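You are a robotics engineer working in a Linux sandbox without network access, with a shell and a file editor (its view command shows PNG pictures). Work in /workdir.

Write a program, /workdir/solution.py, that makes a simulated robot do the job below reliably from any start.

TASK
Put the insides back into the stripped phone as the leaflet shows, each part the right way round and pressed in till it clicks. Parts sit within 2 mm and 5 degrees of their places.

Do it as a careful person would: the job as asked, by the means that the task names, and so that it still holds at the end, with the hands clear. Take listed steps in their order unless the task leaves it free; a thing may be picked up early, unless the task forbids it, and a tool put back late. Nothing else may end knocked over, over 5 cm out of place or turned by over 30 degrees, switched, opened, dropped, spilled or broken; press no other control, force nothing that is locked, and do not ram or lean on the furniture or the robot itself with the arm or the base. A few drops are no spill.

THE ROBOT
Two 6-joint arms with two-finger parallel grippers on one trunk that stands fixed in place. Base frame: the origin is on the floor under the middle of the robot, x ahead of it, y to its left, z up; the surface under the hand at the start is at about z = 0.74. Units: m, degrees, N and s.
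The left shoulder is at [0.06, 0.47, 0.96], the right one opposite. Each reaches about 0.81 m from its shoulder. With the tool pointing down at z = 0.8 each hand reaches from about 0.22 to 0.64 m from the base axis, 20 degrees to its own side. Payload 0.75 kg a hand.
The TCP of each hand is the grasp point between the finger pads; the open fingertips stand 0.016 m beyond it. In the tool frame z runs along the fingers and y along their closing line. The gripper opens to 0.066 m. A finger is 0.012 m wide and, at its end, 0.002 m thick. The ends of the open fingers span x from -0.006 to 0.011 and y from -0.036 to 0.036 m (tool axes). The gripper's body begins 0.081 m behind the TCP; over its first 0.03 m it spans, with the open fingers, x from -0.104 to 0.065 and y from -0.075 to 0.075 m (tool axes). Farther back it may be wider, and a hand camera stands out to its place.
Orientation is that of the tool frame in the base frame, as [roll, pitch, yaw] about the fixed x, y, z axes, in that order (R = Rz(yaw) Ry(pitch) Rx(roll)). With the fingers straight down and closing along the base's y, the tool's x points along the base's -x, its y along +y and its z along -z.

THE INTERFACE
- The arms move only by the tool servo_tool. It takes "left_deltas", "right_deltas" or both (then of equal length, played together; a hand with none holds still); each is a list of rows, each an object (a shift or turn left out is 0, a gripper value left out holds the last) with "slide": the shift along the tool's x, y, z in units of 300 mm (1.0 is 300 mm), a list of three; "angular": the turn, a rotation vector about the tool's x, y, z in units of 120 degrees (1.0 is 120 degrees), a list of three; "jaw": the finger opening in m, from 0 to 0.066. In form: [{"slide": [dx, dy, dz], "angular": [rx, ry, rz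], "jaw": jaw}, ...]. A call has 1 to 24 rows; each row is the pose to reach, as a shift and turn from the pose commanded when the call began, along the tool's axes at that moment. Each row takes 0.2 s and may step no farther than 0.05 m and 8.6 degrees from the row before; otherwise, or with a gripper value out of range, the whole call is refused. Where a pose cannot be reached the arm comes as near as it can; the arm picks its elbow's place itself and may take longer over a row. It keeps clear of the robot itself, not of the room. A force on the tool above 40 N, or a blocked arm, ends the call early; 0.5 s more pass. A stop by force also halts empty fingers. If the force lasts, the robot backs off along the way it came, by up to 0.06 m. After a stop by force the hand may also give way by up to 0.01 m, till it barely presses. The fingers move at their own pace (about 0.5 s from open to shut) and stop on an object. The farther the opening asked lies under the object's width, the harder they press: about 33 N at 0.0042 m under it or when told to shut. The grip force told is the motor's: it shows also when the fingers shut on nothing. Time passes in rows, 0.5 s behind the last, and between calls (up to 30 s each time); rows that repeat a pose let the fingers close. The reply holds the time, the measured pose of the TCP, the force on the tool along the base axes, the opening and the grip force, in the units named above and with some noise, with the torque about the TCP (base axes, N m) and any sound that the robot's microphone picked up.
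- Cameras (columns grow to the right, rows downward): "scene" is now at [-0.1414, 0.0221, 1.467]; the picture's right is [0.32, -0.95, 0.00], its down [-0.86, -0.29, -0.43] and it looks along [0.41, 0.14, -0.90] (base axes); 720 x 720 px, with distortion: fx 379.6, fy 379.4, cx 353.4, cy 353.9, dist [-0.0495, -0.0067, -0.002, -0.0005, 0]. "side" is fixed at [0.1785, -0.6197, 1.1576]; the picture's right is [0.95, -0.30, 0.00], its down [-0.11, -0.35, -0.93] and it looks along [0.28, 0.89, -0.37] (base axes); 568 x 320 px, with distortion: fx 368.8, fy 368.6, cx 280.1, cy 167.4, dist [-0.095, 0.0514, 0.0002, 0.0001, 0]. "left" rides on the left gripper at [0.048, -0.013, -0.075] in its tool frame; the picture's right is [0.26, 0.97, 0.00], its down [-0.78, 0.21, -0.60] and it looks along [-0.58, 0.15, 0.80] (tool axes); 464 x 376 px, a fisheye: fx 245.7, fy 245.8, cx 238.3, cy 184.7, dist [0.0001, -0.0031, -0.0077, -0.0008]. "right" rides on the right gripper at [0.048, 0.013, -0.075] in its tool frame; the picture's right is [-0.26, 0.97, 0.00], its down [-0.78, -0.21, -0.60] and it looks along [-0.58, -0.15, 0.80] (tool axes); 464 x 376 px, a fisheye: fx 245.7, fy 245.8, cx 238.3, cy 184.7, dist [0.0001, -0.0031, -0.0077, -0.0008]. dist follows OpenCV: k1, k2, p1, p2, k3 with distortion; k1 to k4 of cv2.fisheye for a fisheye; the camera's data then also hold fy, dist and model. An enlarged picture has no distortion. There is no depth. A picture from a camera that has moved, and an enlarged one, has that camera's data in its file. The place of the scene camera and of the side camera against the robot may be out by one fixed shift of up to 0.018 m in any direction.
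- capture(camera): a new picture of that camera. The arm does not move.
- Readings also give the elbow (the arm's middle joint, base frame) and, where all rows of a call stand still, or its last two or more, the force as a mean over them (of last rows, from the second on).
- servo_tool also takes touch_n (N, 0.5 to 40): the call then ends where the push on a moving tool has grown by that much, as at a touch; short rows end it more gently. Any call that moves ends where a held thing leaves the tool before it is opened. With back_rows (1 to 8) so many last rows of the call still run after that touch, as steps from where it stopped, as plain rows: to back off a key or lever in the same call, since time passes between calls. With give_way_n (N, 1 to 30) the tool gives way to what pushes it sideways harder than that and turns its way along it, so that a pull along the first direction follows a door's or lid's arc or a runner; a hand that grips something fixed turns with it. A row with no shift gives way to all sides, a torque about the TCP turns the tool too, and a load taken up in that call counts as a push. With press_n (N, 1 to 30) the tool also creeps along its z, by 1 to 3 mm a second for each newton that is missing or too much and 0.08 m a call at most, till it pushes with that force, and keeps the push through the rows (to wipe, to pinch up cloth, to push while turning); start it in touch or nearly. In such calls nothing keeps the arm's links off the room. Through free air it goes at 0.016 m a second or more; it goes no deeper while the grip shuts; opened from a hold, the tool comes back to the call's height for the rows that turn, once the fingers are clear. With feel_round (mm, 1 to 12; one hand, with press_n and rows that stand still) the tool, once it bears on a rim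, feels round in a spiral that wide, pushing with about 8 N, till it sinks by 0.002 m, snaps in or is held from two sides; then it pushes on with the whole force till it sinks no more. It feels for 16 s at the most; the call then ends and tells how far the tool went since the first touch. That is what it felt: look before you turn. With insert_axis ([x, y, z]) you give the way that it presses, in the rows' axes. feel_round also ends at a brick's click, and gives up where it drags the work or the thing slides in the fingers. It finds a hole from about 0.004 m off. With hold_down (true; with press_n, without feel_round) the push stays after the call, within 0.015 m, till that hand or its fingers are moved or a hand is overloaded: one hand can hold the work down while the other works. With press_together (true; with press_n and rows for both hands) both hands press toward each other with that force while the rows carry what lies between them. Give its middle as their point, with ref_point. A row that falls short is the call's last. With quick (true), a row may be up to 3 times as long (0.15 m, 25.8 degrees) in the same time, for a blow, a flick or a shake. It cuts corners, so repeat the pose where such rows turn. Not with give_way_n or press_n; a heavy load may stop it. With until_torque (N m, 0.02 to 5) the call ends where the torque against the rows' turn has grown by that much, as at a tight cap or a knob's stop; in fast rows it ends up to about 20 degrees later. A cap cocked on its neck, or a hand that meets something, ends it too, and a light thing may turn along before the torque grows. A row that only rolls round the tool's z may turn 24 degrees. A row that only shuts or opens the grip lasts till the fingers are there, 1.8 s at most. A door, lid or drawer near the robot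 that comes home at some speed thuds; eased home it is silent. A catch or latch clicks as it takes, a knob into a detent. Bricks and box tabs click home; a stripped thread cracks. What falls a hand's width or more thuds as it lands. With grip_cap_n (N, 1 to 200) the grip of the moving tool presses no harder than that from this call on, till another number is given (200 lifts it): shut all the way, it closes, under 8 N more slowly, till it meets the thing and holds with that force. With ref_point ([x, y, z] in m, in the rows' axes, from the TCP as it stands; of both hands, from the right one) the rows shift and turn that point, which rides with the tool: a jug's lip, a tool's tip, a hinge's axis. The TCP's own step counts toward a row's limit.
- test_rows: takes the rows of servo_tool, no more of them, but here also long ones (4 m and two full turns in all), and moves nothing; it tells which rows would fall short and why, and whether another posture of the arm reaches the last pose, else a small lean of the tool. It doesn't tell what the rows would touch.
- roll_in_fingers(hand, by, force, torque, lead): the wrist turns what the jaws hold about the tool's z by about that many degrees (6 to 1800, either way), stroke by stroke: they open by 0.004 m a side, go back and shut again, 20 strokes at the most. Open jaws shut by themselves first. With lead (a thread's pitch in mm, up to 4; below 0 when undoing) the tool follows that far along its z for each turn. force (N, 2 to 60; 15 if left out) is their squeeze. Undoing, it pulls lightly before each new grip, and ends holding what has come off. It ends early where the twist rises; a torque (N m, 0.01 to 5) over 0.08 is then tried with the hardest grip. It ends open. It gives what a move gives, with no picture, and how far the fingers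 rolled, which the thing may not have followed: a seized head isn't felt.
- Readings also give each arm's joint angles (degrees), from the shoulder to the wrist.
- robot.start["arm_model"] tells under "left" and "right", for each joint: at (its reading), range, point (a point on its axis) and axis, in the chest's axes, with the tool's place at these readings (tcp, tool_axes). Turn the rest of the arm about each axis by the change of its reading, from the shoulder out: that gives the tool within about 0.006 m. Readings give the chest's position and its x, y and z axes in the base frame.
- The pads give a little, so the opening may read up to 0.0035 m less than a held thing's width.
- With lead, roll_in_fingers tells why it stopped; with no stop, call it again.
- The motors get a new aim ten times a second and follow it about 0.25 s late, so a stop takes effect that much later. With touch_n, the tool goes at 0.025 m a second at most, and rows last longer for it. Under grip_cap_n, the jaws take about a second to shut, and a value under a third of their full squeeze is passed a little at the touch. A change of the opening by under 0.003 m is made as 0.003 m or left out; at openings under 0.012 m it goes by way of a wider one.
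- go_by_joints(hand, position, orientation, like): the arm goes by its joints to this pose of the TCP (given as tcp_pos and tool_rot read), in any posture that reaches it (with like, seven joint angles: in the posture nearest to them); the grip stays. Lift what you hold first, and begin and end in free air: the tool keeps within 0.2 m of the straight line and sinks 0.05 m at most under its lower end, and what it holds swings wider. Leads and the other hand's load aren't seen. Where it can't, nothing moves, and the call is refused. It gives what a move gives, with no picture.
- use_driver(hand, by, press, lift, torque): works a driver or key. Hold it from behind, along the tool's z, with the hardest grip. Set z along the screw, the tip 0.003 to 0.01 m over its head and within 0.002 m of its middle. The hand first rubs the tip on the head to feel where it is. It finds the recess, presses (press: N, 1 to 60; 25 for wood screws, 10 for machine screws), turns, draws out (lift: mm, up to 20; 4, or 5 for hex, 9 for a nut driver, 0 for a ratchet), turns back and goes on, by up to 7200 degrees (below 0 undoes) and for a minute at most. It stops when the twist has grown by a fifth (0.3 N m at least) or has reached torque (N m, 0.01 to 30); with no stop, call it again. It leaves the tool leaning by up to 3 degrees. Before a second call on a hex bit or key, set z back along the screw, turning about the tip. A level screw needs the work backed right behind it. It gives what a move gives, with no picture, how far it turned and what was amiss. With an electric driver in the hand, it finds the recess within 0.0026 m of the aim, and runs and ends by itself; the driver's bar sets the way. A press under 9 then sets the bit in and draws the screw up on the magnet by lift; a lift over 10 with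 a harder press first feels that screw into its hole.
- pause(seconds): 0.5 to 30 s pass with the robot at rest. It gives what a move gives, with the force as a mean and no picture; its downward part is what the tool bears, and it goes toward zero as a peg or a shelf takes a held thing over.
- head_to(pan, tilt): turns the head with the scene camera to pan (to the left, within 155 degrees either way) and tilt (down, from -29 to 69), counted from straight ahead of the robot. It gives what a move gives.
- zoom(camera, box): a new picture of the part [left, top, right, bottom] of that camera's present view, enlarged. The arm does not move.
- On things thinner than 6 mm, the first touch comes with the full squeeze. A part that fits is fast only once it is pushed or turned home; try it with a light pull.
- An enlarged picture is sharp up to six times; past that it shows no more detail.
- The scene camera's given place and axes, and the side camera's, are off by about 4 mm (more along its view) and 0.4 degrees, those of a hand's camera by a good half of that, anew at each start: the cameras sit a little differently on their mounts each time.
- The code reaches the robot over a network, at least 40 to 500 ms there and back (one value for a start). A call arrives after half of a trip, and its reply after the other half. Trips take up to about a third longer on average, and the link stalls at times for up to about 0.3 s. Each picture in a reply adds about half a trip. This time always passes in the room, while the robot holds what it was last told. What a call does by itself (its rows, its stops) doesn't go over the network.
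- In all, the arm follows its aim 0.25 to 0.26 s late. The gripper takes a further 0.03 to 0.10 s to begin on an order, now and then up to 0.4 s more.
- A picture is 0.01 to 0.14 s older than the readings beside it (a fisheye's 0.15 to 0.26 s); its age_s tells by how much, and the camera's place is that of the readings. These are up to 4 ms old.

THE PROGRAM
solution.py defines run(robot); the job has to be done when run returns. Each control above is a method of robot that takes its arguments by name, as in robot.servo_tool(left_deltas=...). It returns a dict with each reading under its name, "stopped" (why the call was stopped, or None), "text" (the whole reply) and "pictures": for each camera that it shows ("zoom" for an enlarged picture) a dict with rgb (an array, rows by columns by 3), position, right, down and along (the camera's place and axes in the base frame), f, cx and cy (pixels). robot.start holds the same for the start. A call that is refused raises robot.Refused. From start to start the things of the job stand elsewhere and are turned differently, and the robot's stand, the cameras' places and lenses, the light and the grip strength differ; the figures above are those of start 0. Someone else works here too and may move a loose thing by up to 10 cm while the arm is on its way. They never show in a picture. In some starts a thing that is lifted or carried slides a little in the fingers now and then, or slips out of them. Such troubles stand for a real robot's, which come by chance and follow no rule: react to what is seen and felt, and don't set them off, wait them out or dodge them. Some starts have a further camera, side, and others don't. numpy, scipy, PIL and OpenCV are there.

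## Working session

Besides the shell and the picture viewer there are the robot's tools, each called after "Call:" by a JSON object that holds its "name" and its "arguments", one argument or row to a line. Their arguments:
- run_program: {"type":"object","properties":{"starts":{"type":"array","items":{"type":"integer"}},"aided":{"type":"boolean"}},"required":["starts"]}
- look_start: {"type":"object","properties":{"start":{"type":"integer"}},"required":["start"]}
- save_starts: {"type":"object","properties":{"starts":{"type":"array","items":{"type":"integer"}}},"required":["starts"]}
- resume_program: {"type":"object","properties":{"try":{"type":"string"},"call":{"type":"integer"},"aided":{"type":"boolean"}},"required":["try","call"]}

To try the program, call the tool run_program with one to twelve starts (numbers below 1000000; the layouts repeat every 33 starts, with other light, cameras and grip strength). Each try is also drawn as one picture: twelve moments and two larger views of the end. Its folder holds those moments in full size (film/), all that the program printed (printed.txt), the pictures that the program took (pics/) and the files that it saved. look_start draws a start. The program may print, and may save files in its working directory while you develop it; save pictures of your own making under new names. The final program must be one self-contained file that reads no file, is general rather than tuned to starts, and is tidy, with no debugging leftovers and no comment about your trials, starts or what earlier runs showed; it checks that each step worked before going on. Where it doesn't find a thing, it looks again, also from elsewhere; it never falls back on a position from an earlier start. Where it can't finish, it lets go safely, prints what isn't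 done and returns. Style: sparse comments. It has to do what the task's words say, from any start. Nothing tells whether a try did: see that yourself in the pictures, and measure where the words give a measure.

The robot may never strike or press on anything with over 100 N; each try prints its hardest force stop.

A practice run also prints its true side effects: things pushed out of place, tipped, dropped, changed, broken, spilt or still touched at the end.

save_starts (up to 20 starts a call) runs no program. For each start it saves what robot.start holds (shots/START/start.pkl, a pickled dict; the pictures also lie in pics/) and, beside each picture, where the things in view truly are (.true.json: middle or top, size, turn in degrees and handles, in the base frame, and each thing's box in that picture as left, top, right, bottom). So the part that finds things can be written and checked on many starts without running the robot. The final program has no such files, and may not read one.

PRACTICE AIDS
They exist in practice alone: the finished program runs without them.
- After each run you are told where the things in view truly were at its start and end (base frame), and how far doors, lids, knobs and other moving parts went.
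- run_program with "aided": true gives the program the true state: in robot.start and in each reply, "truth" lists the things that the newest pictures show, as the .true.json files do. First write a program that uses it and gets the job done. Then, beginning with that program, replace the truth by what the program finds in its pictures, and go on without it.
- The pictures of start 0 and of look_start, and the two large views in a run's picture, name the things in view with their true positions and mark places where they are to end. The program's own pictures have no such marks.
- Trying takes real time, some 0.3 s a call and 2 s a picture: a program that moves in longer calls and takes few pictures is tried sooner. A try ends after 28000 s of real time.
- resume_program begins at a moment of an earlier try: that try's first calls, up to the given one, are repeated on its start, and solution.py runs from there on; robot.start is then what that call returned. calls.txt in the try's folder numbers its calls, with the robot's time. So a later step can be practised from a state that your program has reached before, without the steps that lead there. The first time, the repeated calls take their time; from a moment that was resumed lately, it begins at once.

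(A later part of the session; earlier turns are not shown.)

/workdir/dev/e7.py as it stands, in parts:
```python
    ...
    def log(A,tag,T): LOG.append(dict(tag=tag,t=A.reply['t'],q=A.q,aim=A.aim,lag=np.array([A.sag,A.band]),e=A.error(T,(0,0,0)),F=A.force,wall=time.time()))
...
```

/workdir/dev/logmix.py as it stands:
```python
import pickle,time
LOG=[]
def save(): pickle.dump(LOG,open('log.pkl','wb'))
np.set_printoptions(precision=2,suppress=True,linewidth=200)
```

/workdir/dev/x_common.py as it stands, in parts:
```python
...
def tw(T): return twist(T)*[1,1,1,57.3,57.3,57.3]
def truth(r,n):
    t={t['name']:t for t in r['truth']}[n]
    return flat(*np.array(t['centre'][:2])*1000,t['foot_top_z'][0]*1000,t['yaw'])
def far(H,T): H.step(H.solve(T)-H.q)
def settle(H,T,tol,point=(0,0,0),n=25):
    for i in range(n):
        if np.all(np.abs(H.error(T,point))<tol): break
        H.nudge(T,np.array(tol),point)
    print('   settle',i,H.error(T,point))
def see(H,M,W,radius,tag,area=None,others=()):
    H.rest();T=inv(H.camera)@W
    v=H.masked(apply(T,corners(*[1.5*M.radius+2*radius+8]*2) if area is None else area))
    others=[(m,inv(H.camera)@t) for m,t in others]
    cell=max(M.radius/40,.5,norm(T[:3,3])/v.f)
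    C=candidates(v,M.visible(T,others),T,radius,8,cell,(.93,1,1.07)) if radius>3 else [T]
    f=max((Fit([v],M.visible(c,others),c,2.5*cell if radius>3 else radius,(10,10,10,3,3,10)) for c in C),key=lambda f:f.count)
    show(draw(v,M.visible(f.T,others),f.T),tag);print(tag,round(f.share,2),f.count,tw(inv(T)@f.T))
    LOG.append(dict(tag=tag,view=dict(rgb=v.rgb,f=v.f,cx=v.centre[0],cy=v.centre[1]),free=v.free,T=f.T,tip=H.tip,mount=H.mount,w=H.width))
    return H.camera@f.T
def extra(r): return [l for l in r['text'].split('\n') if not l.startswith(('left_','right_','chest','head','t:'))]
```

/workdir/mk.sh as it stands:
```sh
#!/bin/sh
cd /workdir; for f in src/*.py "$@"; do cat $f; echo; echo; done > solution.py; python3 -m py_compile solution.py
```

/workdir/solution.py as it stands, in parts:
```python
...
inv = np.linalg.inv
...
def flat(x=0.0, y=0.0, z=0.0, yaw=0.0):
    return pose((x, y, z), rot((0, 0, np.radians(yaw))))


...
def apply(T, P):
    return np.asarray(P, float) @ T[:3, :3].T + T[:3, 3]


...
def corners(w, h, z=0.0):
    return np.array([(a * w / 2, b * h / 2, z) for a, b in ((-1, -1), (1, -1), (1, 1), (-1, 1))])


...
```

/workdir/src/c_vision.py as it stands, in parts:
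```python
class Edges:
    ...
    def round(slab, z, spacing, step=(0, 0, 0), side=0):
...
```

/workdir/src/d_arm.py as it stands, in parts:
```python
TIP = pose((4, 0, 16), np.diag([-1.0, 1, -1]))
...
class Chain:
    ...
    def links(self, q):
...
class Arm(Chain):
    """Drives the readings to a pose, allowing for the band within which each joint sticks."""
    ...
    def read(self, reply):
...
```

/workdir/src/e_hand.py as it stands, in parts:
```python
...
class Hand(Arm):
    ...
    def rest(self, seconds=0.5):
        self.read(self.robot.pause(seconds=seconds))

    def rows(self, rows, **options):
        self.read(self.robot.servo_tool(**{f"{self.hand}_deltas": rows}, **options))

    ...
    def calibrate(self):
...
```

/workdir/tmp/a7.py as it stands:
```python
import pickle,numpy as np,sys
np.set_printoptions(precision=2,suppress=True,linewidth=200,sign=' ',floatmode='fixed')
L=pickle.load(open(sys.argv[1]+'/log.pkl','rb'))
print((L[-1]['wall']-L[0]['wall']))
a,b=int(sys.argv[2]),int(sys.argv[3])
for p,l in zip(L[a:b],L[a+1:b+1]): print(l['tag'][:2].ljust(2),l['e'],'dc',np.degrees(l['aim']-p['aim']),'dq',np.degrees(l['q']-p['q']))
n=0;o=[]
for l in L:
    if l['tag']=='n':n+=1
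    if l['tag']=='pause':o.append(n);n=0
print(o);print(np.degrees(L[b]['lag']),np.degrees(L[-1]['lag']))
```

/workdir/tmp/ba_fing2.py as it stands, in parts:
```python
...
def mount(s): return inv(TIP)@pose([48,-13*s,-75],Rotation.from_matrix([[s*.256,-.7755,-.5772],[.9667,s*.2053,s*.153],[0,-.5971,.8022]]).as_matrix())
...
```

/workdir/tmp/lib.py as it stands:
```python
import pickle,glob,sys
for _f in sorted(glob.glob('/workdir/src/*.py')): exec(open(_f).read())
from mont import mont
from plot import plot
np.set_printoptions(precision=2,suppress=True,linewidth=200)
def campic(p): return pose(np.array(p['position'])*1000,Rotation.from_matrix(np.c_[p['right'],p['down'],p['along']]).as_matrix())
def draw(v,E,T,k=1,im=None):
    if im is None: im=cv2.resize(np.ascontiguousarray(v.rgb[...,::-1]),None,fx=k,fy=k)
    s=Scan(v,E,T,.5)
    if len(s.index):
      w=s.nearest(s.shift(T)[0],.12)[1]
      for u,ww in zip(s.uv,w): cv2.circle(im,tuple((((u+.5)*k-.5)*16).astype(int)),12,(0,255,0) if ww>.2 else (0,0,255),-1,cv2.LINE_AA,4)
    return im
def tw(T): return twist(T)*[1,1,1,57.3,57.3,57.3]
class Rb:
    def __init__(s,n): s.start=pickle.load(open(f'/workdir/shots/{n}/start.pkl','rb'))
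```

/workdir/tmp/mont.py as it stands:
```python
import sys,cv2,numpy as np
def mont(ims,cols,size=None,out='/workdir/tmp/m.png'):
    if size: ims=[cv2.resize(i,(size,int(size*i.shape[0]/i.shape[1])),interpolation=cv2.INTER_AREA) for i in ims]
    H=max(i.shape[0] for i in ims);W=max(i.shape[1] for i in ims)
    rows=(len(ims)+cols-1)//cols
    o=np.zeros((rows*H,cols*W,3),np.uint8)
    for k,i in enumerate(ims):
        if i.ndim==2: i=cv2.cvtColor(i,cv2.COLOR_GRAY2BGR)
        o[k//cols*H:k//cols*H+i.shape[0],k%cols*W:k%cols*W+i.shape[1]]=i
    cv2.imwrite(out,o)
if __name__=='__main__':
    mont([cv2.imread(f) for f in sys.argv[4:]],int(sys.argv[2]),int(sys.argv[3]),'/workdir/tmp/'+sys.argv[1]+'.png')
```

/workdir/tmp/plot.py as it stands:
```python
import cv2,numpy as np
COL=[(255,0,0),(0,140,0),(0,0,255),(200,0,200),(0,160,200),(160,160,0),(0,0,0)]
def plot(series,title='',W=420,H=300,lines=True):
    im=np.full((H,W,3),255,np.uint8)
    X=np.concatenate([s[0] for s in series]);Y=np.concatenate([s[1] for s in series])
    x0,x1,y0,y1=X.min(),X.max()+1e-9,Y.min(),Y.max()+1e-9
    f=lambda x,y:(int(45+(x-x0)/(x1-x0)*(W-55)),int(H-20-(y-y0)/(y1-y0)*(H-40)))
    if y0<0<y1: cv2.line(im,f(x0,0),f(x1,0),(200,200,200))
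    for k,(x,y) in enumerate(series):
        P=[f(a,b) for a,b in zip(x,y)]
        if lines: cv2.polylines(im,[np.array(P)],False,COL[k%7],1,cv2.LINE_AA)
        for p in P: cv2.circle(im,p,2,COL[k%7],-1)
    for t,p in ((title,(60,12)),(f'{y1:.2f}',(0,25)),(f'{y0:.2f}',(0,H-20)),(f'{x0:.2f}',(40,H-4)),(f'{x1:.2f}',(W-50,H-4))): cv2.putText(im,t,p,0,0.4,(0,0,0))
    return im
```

Call:
{"name": "run_program", "arguments": {
  "starts": [0],
  "aided": true
}}

```text
start 0: the program ran to its end; ended at 187 s after 234 calls; force stops 0; side effects: none; picture: runs/020_start0/film.png
truly, at the start (base frame, m): main board middle [0.423, 0.318, 0.755], turned -85.0 degrees; charging board middle [0.404, -0.053, 0.755], turned -86.0 degrees; earpiece middle [0.415, 0.403, 0.755], turned -85.0 degrees; front camera middle [0.418, 0.368, 0.756], turned -85.0 degrees; main camera middle [0.344, 0.302, 0.757], turned -85.0 degrees; wide camera middle [0.336, 0.391, 0.756], turned -85.0 degrees; zoom camera middle [0.34, 0.346, 0.756], turned 5.0 degrees; loudspeaker middle [0.324, -0.061, 0.755], turned -86.0 degrees; vibration motor middle [0.327, -0.106, 0.755], turned 4.0 degrees; phone battery middle [0.409, -0.127, 0.755], turned -86.0 degrees; board shield middle [0.502, 0.325, 0.754], turned -85.0 degrees; speaker cover middle [0.33, -0.15, 0.754], turned -86.0 degrees; charging coil middle [0.496, 0.395, 0.754], turned -85.0 degrees; stripped phone frame middle [0.44, 0.13, 0.764], turned -86.0 degrees; short parts rest middle [0.372, -0.103, 0.747], turned -86.0 degrees; long parts rest middle [0.419, 0.354, 0.747], turned -85.0 degrees
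truly, at the end (base frame, m): main board middle [0.423, 0.318, 0.755], turned -85.0 degrees; charging board middle [0.404, -0.053, 0.755], turned -86.0 degrees; earpiece middle [0.415, 0.403, 0.755], turned -85.0 degrees; front camera middle [0.418, 0.368, 0.756], turned -85.0 degrees; main camera middle [0.344, 0.302, 0.757], turned -85.0 degrees; wide camera middle [0.336, 0.391, 0.756], turned -85.0 degrees; zoom camera middle [0.34, 0.346, 0.756], turned 5.0 degrees; loudspeaker middle [0.324, -0.061, 0.755], turned -86.0 degrees; vibration motor middle [0.327, -0.106, 0.755], turned 4.0 degrees; phone battery middle [0.409, -0.127, 0.755], turned -86.0 degrees; board shield middle [0.502, 0.325, 0.754], turned -85.0 degrees; speaker cover middle [0.33, -0.15, 0.754], turned -86.0 degrees; charging coil middle [0.496, 0.395, 0.754], turned -85.0 degrees; stripped phone frame middle [0.44, 0.13, 0.764], turned -86.0 degrees; short parts rest middle [0.372, -0.103, 0.747], turned -86.0 degrees; leaflet middle [0.7, 0.099, 0.871], turned -89.0 degrees
True [17, 18, 9, 12, 19, 2, 5, 12, 8, 24, 8, 13, 16, 3, 7, 18, 22, 13]
```

```bash
cd /workdir && python3 tmp/a7.py runs/020_start0 110 140
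```

```text
80.38547205924988
f  [-0.13  0.03  0.55  0.19 -0.12  0.18] dc [ 0.00  0.02 -0.08 -0.00  0.05  0.00] dq [ 0.00  0.00  0.00  0.00  0.00  0.00]
f  [-0.34  0.14  0.16  0.21 -0.10  0.18] dc [ 0.00  0.02 -0.07 -0.00  0.05  0.00] dq [-0.01 -0.01 -0.06 -0.00  0.05 -0.00]
f  [ 0.09 -0.19  0.15  0.10 -0.22  0.18] dc [ 0.17 -0.17  0.14 -0.00  0.02  0.17] dq [ 0.00  0.01 -0.02 -0.00  0.17  0.00]
f  [-0.01 -0.08  0.15  0.14 -0.21  0.17] dc [-0.17  0.56 -0.09  0.01 -0.47 -0.18] dq [-0.01  0.00 -0.01  0.03 -0.03 -0.01]
ne [-0.06  0.18  0.46  0.14 -0.21  0.47] dc [ 0.00  0.00  0.00  0.00  0.00  0.00] dq [ 0.00  0.00  0.00  0.00  0.00  0.00]
n  [-0.54  0.59 -0.13  0.20 -0.14  0.07] dc [-0.01 -0.62 -0.15 -0.07  0.51  0.49] dq [-0.00 -0.00 -0.13 -0.00  0.04  0.40]
f  [-0.34  0.38 -0.14  0.16 -0.20  0.07] dc [-0.18 -0.39  0.58  0.12  0.10 -0.38] dq [-0.00 -0.01  0.01 -0.00  0.07 -0.00]
f  [ 1.55 -1.29  1.65 -0.12 -0.50  0.07] dc [ 0.17 -0.49  0.54 -0.00 -0.06  0.18] dq [-0.00 -0.01  0.40 -0.01  0.01  0.00]
f  [ 0.19 -0.06  0.46  0.05 -0.28  0.08] dc [-0.00  0.99 -1.03 -0.00  0.04 -0.00] dq [ 0.02  0.03 -0.32 -0.02  0.01  0.01]
f  [ 0.09  0.06  0.36  0.09 -0.27  0.07] dc [ 0.02 -0.04 -0.08 -0.00  0.12  0.02] dq [-0.01 -0.01 -0.01  0.03 -0.02 -0.01]
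f  [-0.23  0.46 -0.54  0.09 -0.25  0.09] dc [-0.19  0.03 -0.06  0.00  0.03 -0.19] dq [ 0.02 -0.01 -0.18 -0.02  0.17  0.02]
f  [-0.67  0.90 -0.43  0.22 -0.10  0.09] dc [-0.04 -0.14  0.96  0.00 -0.82 -0.04] dq [ 0.00 -0.01  0.04  0.01 -0.23  0.00]
f  [ 1.11 -0.86  1.26 -0.03 -0.40  0.07] dc [-0.05 -0.77  0.09 -0.00  0.67 -0.04] dq [-0.03 -0.02  0.41  0.01 -0.00 -0.02]
f  [ 1.02 -0.77  0.96 -0.03 -0.40  0.07] dc [ 0.23  0.91 -0.91 -0.01 -0.00  0.23] dq [ 0.00 -0.01 -0.06  0.00  0.06  0.00]
f  [ 0.19 -0.26  0.46  0.03 -0.29  0.08] dc [ 0.00  0.42 -0.06  0.00 -0.36 -0.00] dq [-0.00  0.04 -0.19 -0.03  0.02  0.01]
f  [-0.76  0.59 -0.44  0.18 -0.13  0.08] dc [-0.00 -0.37 -0.05 -0.00  0.42 -0.00] dq [ 0.00 -0.00 -0.19  0.01 -0.03 -0.00]
f  [-0.43  0.27 -0.44  0.10 -0.22  0.08] dc [ 0.00 -0.85  0.81 -0.00  0.04  0.00] dq [-0.00 -0.00  0.00 -0.01  0.12  0.00]
f  [ 0.22 -0.46  0.36  0.01 -0.35  0.06] dc [-0.00  0.28  0.07  0.00 -0.34 -0.00] dq [-0.02  0.01  0.15  0.02 -0.00 -0.01]
f  [ 0.30 -0.06  0.16  0.03 -0.30  0.09] dc [ 0.18  0.84 -0.84 -0.01 -0.00  0.19] dq [ 0.05 -0.02 -0.01 -0.01 -0.02  0.03]
f  [ 0.39  0.24 -0.14  0.04 -0.31  0.10] dc [-0.36  0.08 -0.05  0.01 -0.02 -0.37] dq [ 0.03 -0.01 -0.05  0.01  0.05  0.01]
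f  [-0.46  0.69 -0.13  0.20 -0.12  0.09] dc [-0.05 -0.13  0.45  0.00 -0.32 -0.05] dq [-0.02  0.00 -0.01  0.00 -0.24 -0.01]
f  [-0.23  0.07 -0.04  0.10 -0.22  0.07] dc [ 0.01 -0.68 -0.01 -0.00  0.69  0.01] dq [-0.03  0.00  0.02 -0.02  0.12 -0.01]
f  [-0.01  0.16 -0.04  0.08 -0.28  0.07] dc [ 0.39 -0.04  0.02 -0.01  0.01  0.40] dq [ 0.01  0.02 -0.04  0.03  0.08 -0.00]
f  [ 0.09  0.16 -0.04  0.08 -0.29  0.07] dc [-0.40 -0.06  0.36  0.01 -0.30 -0.40] dq [ 0.01 -0.01  0.01  0.00  0.00  0.00]
f  [-0.31 -0.24 -0.04  0.08 -0.28  0.05] dc [-0.05  0.38 -0.39  0.00  0.00 -0.05] dq [-0.06  0.00 -0.01 -0.01 -0.00 -0.03]
f  [-0.21 -0.14 -0.04  0.08 -0.29  0.05] dc [ 0.43  0.01 -0.01 -0.01 -0.00  0.44] dq [ 0.01 -0.00  0.00  0.01  0.00  0.01]
f  [ 0.59  0.66  0.15  0.06 -0.30  0.07] dc [ 0.04 -0.00  0.00 -0.00  0.00  0.04] dq [ 0.13  0.02  0.01 -0.01 -0.01  0.12]
f  [ 0.39  0.45  0.15  0.07 -0.30  0.05] dc [-0.43 -0.00  0.01  0.01 -0.01 -0.44] dq [-0.03  0.00 -0.00  0.00 -0.00 -0.02]
f  [ 0.19  0.16  0.06  0.07 -0.30  0.08] dc [-0.04  0.01 -0.00  0.00 -0.00 -0.04] dq [-0.04 -0.01  0.01  0.00  0.01 -0.07]
f  [-0.20  0.05  0.25  0.08 -0.28  0.06] dc [-0.01 -0.02  0.01  0.00  0.01 -0.01] dq [-0.03  0.04 -0.04 -0.01 -0.03 -0.01]
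[0, 8, 6]
[[ 0.08  1.20  0.55 -0.04 -0.21 -0.03]
 [ 0.20  0.85  0.38  0.08  0.30  0.17]] [[ 0.06  1.20  0.02 -0.03  0.21  0.10]
 [ 0.18  0.85  0.33  0.09  0.23  0.25]]
```

```bash
cd /workdir
cat > dev/x1.py <<'E'
def top(n): return max(s[6] for s in SHAPES[n])
def lift(H,dz):
    z=H.tip[2,3]+dz;T=flat(z=dz)@H.tip
    for i in range(4):
        far(H,T)
        if H.tip[2,3]>z-2: break
def trial(L,n,W,P,G,off,span):
    M=PARTS[n];print('#####',n,off)
    L.jaw(span+9);far(L,W@flat(z=35)@G)
    W=see(L,M,W,15,'p35');far(L,W@flat(z=8)@G)
    W=see(L,M,W,2,'p8');settle(L,W@G,[.6,.6,.4,1,1,1])
    L.jaw(0,grip_cap_n=15);h=inv(L.tip)@W
    lift(L,35)
    W=see(L,M,L.tip@h,2,'lifted');held=inv(L.tip)@W
    ray=held[:3,3]-L.mount[:3,3];held[:3,3]+=ray*(h[2,3]-held[2,3])/ray[2];print('held',tw(held@G))
    S=flat(*PLACES[n]);A=apply(S,corners(40+span,40+span,5));pt=held[:3,3]
    far(L,P@S@flat(z=30)@inv(held))
    P=see(L,PHONE,P,15,'ph30',others=[(M,L.tip@held)])
    far(L,P@S@flat(z=12)@inv(held))
    P=see(L,PHONE,P,2,'ph12',A,others=[(M,L.tip@held)])
    for z,t in ((8.5,.5),(6,.2)):
        settle(L,P@S@flat(off[0],off[1],z)@inv(held),[t,t,.4,1,1,.5],pt)
        P=see(L,PHONE,P,1,f'ph{z}',A,others=[(M,L.tip@held)])
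    print('  part in pocket',tw(inv(P@S)@L.tip@held))
    L.jaw(span+3.5)
    def state(tag):
        nonlocal P
        P=see(L,PHONE,P,2.5,tag,A,others=[(M,P@S@flat(z=3))]);W=see(L,M,P@S@flat(z=3),2.5,tag);print('  ==',tag,tw(inv(P@S)@W))
    state('released')
    lift(L,12);state('up');L.jaw(0)
    settle(L,P@S@flat(0,0,top(n)+7,90),[.6,.6,.6,1,1,1])
    for F in (4,10,20,30):
        L.rows([{}]*10,press_n=F);print('press',F,L.reply.get('left_mean force'),tw(inv(P@S)@L.tip)[:3],extra(L.reply)[1:])
    far(L,P@S@flat(0,0,25,90));L.jaw(span+9);state('end')
    lift(L,15)
    return P
def run(robot):
    L,R=Hand(robot,'left'),Hand(robot,'right')
    far(R,flat(330,-350,980))
    P=truth(robot.start,'stripped phone frame')
    far(L,flat(360,350,800));L.rest();L.calibrate()
    for n,z,off in (('main board',.5,(0,0)),('main camera',3,(0,0)),('wide camera',3,(0,-.9)),('zoom camera',3,(1.5,0))):
        P=trial(L,n,truth(robot.start,n),P,flat(0,0,z,90),off,SHAPES[n][0][2])
    save()
E
sed -i "s/;print(tag,round(f.share,2),f.count,tw(inv(T)@f.T))/;f.share<.8 and print(tag,round(f.share,2),f.count,tw(inv(T)@f.T))/; s/    print('   settle',i,H.error(T,point))/    if i==n-1: print('   settle',i,H.error(T,point))/" dev/x_common.py
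./mk.sh dev/logmix.py dev/x_common.py dev/x1.py
```

```text
(no output)
```

Call:
{"name": "run_program", "arguments": {
  "starts": [0],
  "aided": true
}}

```text
start 0: the program ran to its end; ended at 242 s after 269 calls; force stops 0; side effects: none; picture: runs/021_start0/film.png
truly, at the start (base frame, m): main board middle [0.423, 0.318, 0.755], turned -85.0 degrees; charging board middle [0.404, -0.053, 0.755], turned -86.0 degrees; earpiece middle [0.415, 0.403, 0.755], turned -85.0 degrees; front camera middle [0.418, 0.368, 0.756], turned -85.0 degrees; main camera middle [0.344, 0.302, 0.757], turned -85.0 degrees; wide camera middle [0.336, 0.391, 0.756], turned -85.0 degrees; zoom camera middle [0.34, 0.346, 0.756], turned 5.0 degrees; loudspeaker middle [0.324, -0.061, 0.755], turned -86.0 degrees; vibration motor middle [0.327, -0.106, 0.755], turned 4.0 degrees; phone battery middle [0.409, -0.127, 0.755], turned -86.0 degrees; board shield middle [0.502, 0.325, 0.754], turned -85.0 degrees; speaker cover middle [0.33, -0.15, 0.754], turned -86.0 degrees; charging coil middle [0.496, 0.395, 0.754], turned -85.0 degrees; stripped phone frame middle [0.44, 0.13, 0.764], turned -86.0 degrees; short parts rest middle [0.372, -0.103, 0.747], turned -86.0 degrees; long parts rest middle [0.419, 0.354, 0.747], turned -85.0 degrees
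truly, at the end (base frame, m): main board middle [0.428, 0.174, 0.766], turned -86.0 degrees; charging board middle [0.404, -0.053, 0.755], turned -86.0 degrees; earpiece middle [0.415, 0.403, 0.755], turned -85.0 degrees; front camera middle [0.418, 0.368, 0.756], turned -85.0 degrees; main camera middle [0.46, 0.197, 0.767], turned -85.0 degrees; wide camera middle [0.461, 0.181, 0.768], turned -85.0 degrees; zoom camera middle [0.462, 0.166, 0.767], turned -83.0 degrees; loudspeaker middle [0.324, -0.061, 0.755], turned -86.0 degrees; vibration motor middle [0.327, -0.106, 0.755], turned 4.0 degrees; phone battery middle [0.409, -0.127, 0.755], turned -86.0 degrees; board shield middle [0.502, 0.325, 0.754], turned -85.0 degrees; speaker cover middle [0.33, -0.15, 0.754], turned -86.0 degrees; charging coil middle [0.496, 0.395, 0.754], turned -85.0 degrees; stripped phone frame middle [0.44, 0.13, 0.764], turned -86.0 degrees; long parts rest middle [0.419, 0.354, 0.747], turned -85.0 degrees; leaflet middle [0.7, 0.099, 0.871], turned -89.0 degrees
##### main board (0, 0)
held [-0.23  0.05  0.15  0.08 -0.41  0.13]
  part in pocket [ 0.02  0.38  5.99  0.54 -0.42  0.1 ]
  == released [ 0.17 -0.46  5.23 -0.4  -0.89 -0.03]
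  == up [ 0.22 -0.58  5.47 -1.04 -0.02  0.17]
press 4 [-1.77, 1.63, 6.7] [1.15 1.16 8.02] []
press 10 [-2.4, 2.66, 9.98] [1.38 1.47 8.02] []
press 20 [-6.45, 6.92, 21.87] [1.4  1.7  7.92] []
press 30 [-10.28, 10.43, 30.35] [1.42 2.23 7.62] []
  == end [-0.11 -0.06  3.76  0.28 -0.18 -0.13]
##### main camera (0, 0)
held [-0.25  0.11  0.12 -2.1   0.49  0.22]
  part in pocket [ 0.12  0.17  6.09  0.14 -0.06  0.12]
  == released [ 0.4  -0.65  5.16 -0.08 -2.36 -0.14]
  == up [ 0.4  -0.58  5.13  0.04 -2.64 -0.11]
press 4 [0.25, -0.14, 4.28] [ 2.29  3.65 10.73] []
press 10 [-2.13, 1.52, 10.09] [ 2.65  4.01 10.34] []
press 20 [-7.43, 5.01, 21.66] [2.06 3.63 9.9 ] ['heard: snap']
press 30 [-11.6, 8.47, 30.21] [2.19 3.85 9.81] []
  == end [ 0.3   0.07  3.2   2.1  -2.61  0.02]
##### wide camera (0, -0.9)
held [ 0.16  0.12  0.18 -0.75  1.06  0.62]
  part in pocket [ 0.47  0.46  5.56 -1.58  0.91 -0.42]
  == released [ 0.53 -1.27  6.74 -2.18  4.31  1.01]
  == up [ 0.48 -0.56  5.51 -2.56 -1.52 -2.96]
press 4 [0.51, -0.4, 3.67] [ 3.11  3.7  10.1 ] []
press 10 [-2.4, 1.82, 10.33] [3.38 4.33 9.8 ] []
press 20 [-6.97, 5.64, 21.39] [3.33 5.06 9.4 ] []
press 30 [-12.19, 9.24, 29.18] [3.57 5.29 9.29] []
  == end [-0.05 -0.52  4.8   1.15 -0.75 -2.91]
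##### zoom camera (1.5, 0)
held [-0.24  0.14  0.36  2.53 -0.67  0.25]
ph12 0.74 177 [ 0.38  0.62  0.17 -0.82 -0.1   0.07]
ph8.5 0.74 168 [-0.2   0.11 -0.37  0.07  0.25  0.03]
   settle 24 [-0.07 -0.26 -0.02 -0.13  0.34 -0.32]
  part in pocket [ 0.79 -0.21  6.01  0.75  0.22  0.57]
released 0.66 166 [ 0.04 -0.79 -0.97  2.17  0.5   0.39]
  == released [ 0.59 -0.08  4.76 -1.   -0.01 -0.02]
up 0.74 201 [-0.5  -0.47  0.2   0.5  -0.46  0.12]
  == up [ 0.21  0.09  4.23 -1.48 -0.06  4.43]
press 4 [-2.9, 2.1, 4.08] [ 3.29  5.03 10.58] []
press 10 [-3.8, 3.28, 10.2] [ 3.64  5.56 10.48] []
press 20 [-9.22, 7.14, 20.67] [3.77 6.27 9.27] ['heard: snap']
press 30 [-14.05, 11.04, 29.94] [3.88 6.58 9.17] []
  == end [ 0.06 -0.04  2.98  0.97  0.95  2.96]
```

```bash
cd /workdir/runs/021_start0; ls d*.png | wc -l; python3 ../../tmp/mont.py m 4 400 d008.png d021.png d034.png d047.png d010.png d023.png d036.png d049.png d012.png d025.png d038.png d051.png
```

```text
52
```

View /workdir/tmp/m.png

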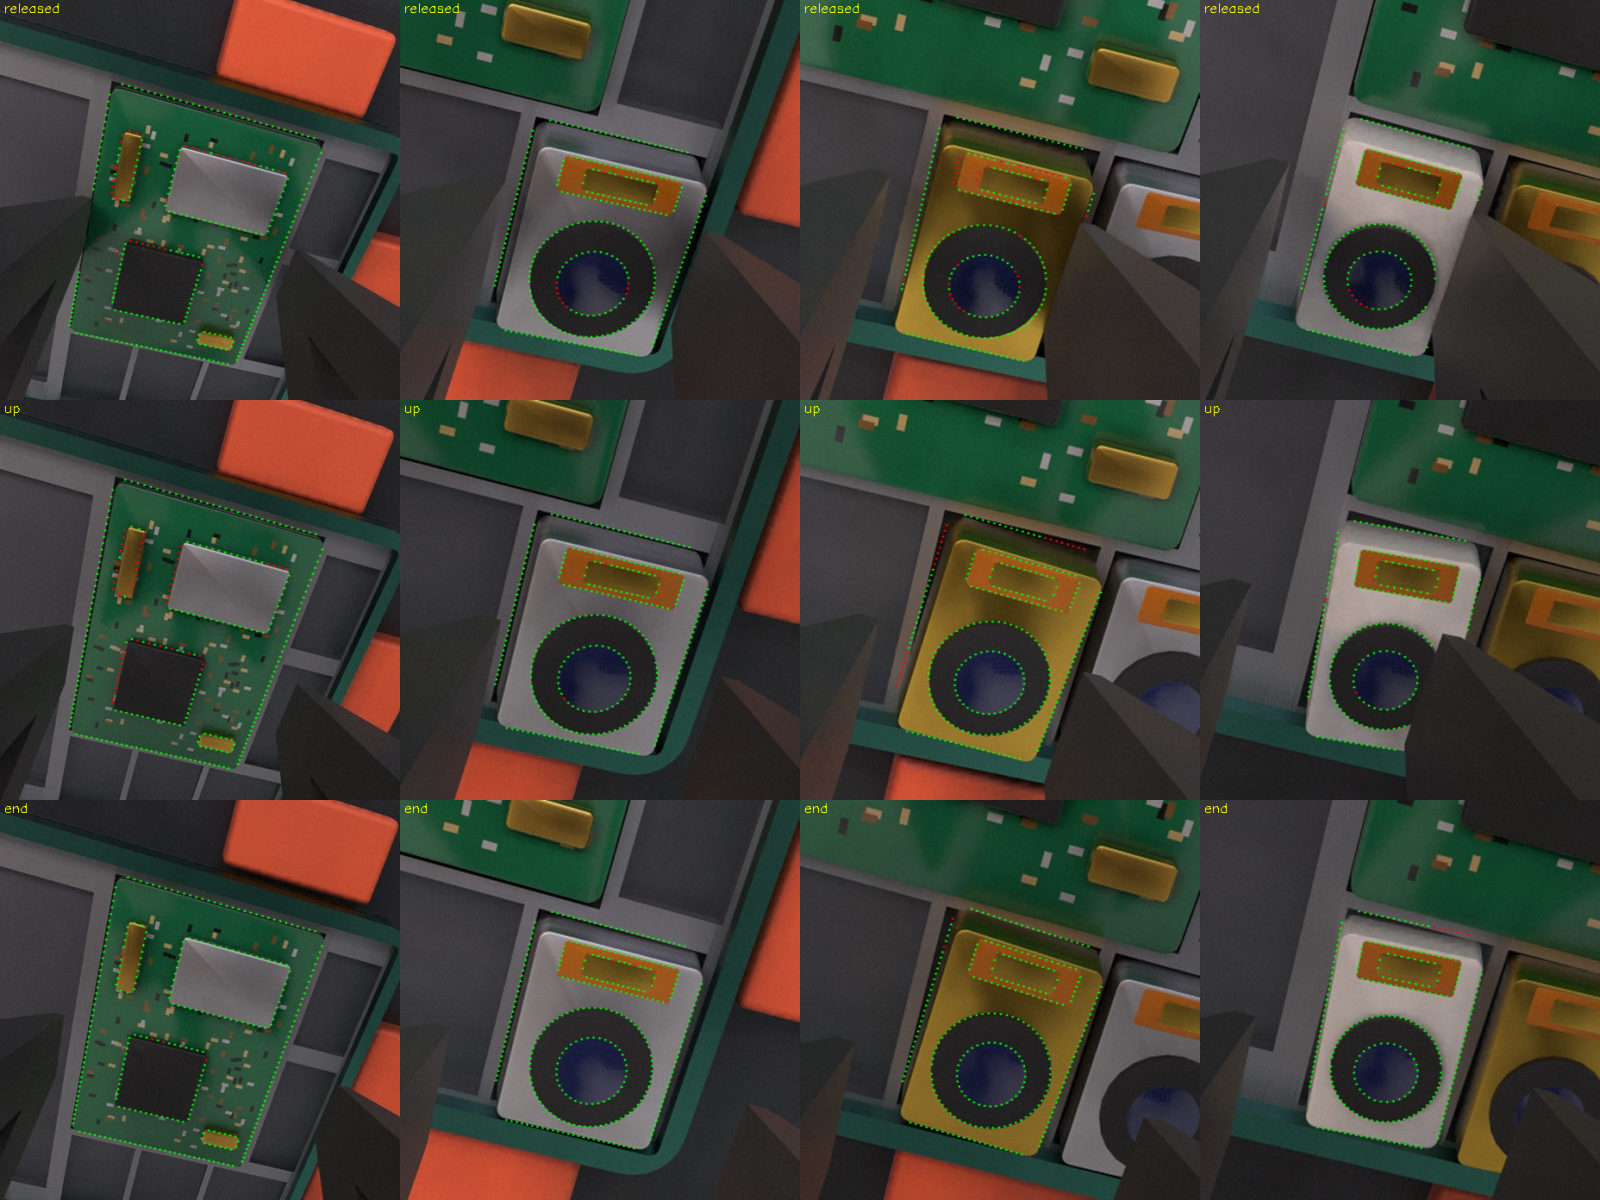

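```bash
cd /workdir
cd tmp && cat > a12.py <<'E'
from lib import *
import json
A=Arm(Rb(0),'left')
L=sum((pickle.load(open(f'../runs/{d}_start0/log.pkl','rb')) for d in ('013','014','015')),[])
X=[];Y=[]
for l in L:
    t={k:json.loads(v) for k,v in (x.split(': ',1) for x in l['text'].split('\n') if x.startswith('left'))}
    A.read(t);T,ax,pt=A.links(A.q);T=T@inv(TIP)
    Y.append(np.cross(ax,T[:3,3]-pt)@t['left_ft_force']/1000+ax@t['left_moment']);X.append(np.degrees(A.q-l['aim']))
X,Y=np.array(X),np.array(Y)
mont([plot([(X[s,j],Y[s,j]) for s in (slice(0,293),slice(293,496),slice(496,None))],f'j{j}',lines=False) for j in range(6)],3)
print([np.polyfit(X[:,j],Y[:,j],1).round(3) for j in range(6)])
E
python3 a12.py
```

```text
[array([0.29, 0.01]), array([ 0.41, -0.4 ]), array([ 1.15, -0.35]), array([ 0.05, -0.  ]), array([ 0.65, -0.06]), array([ 0.02, -0.  ])]
```

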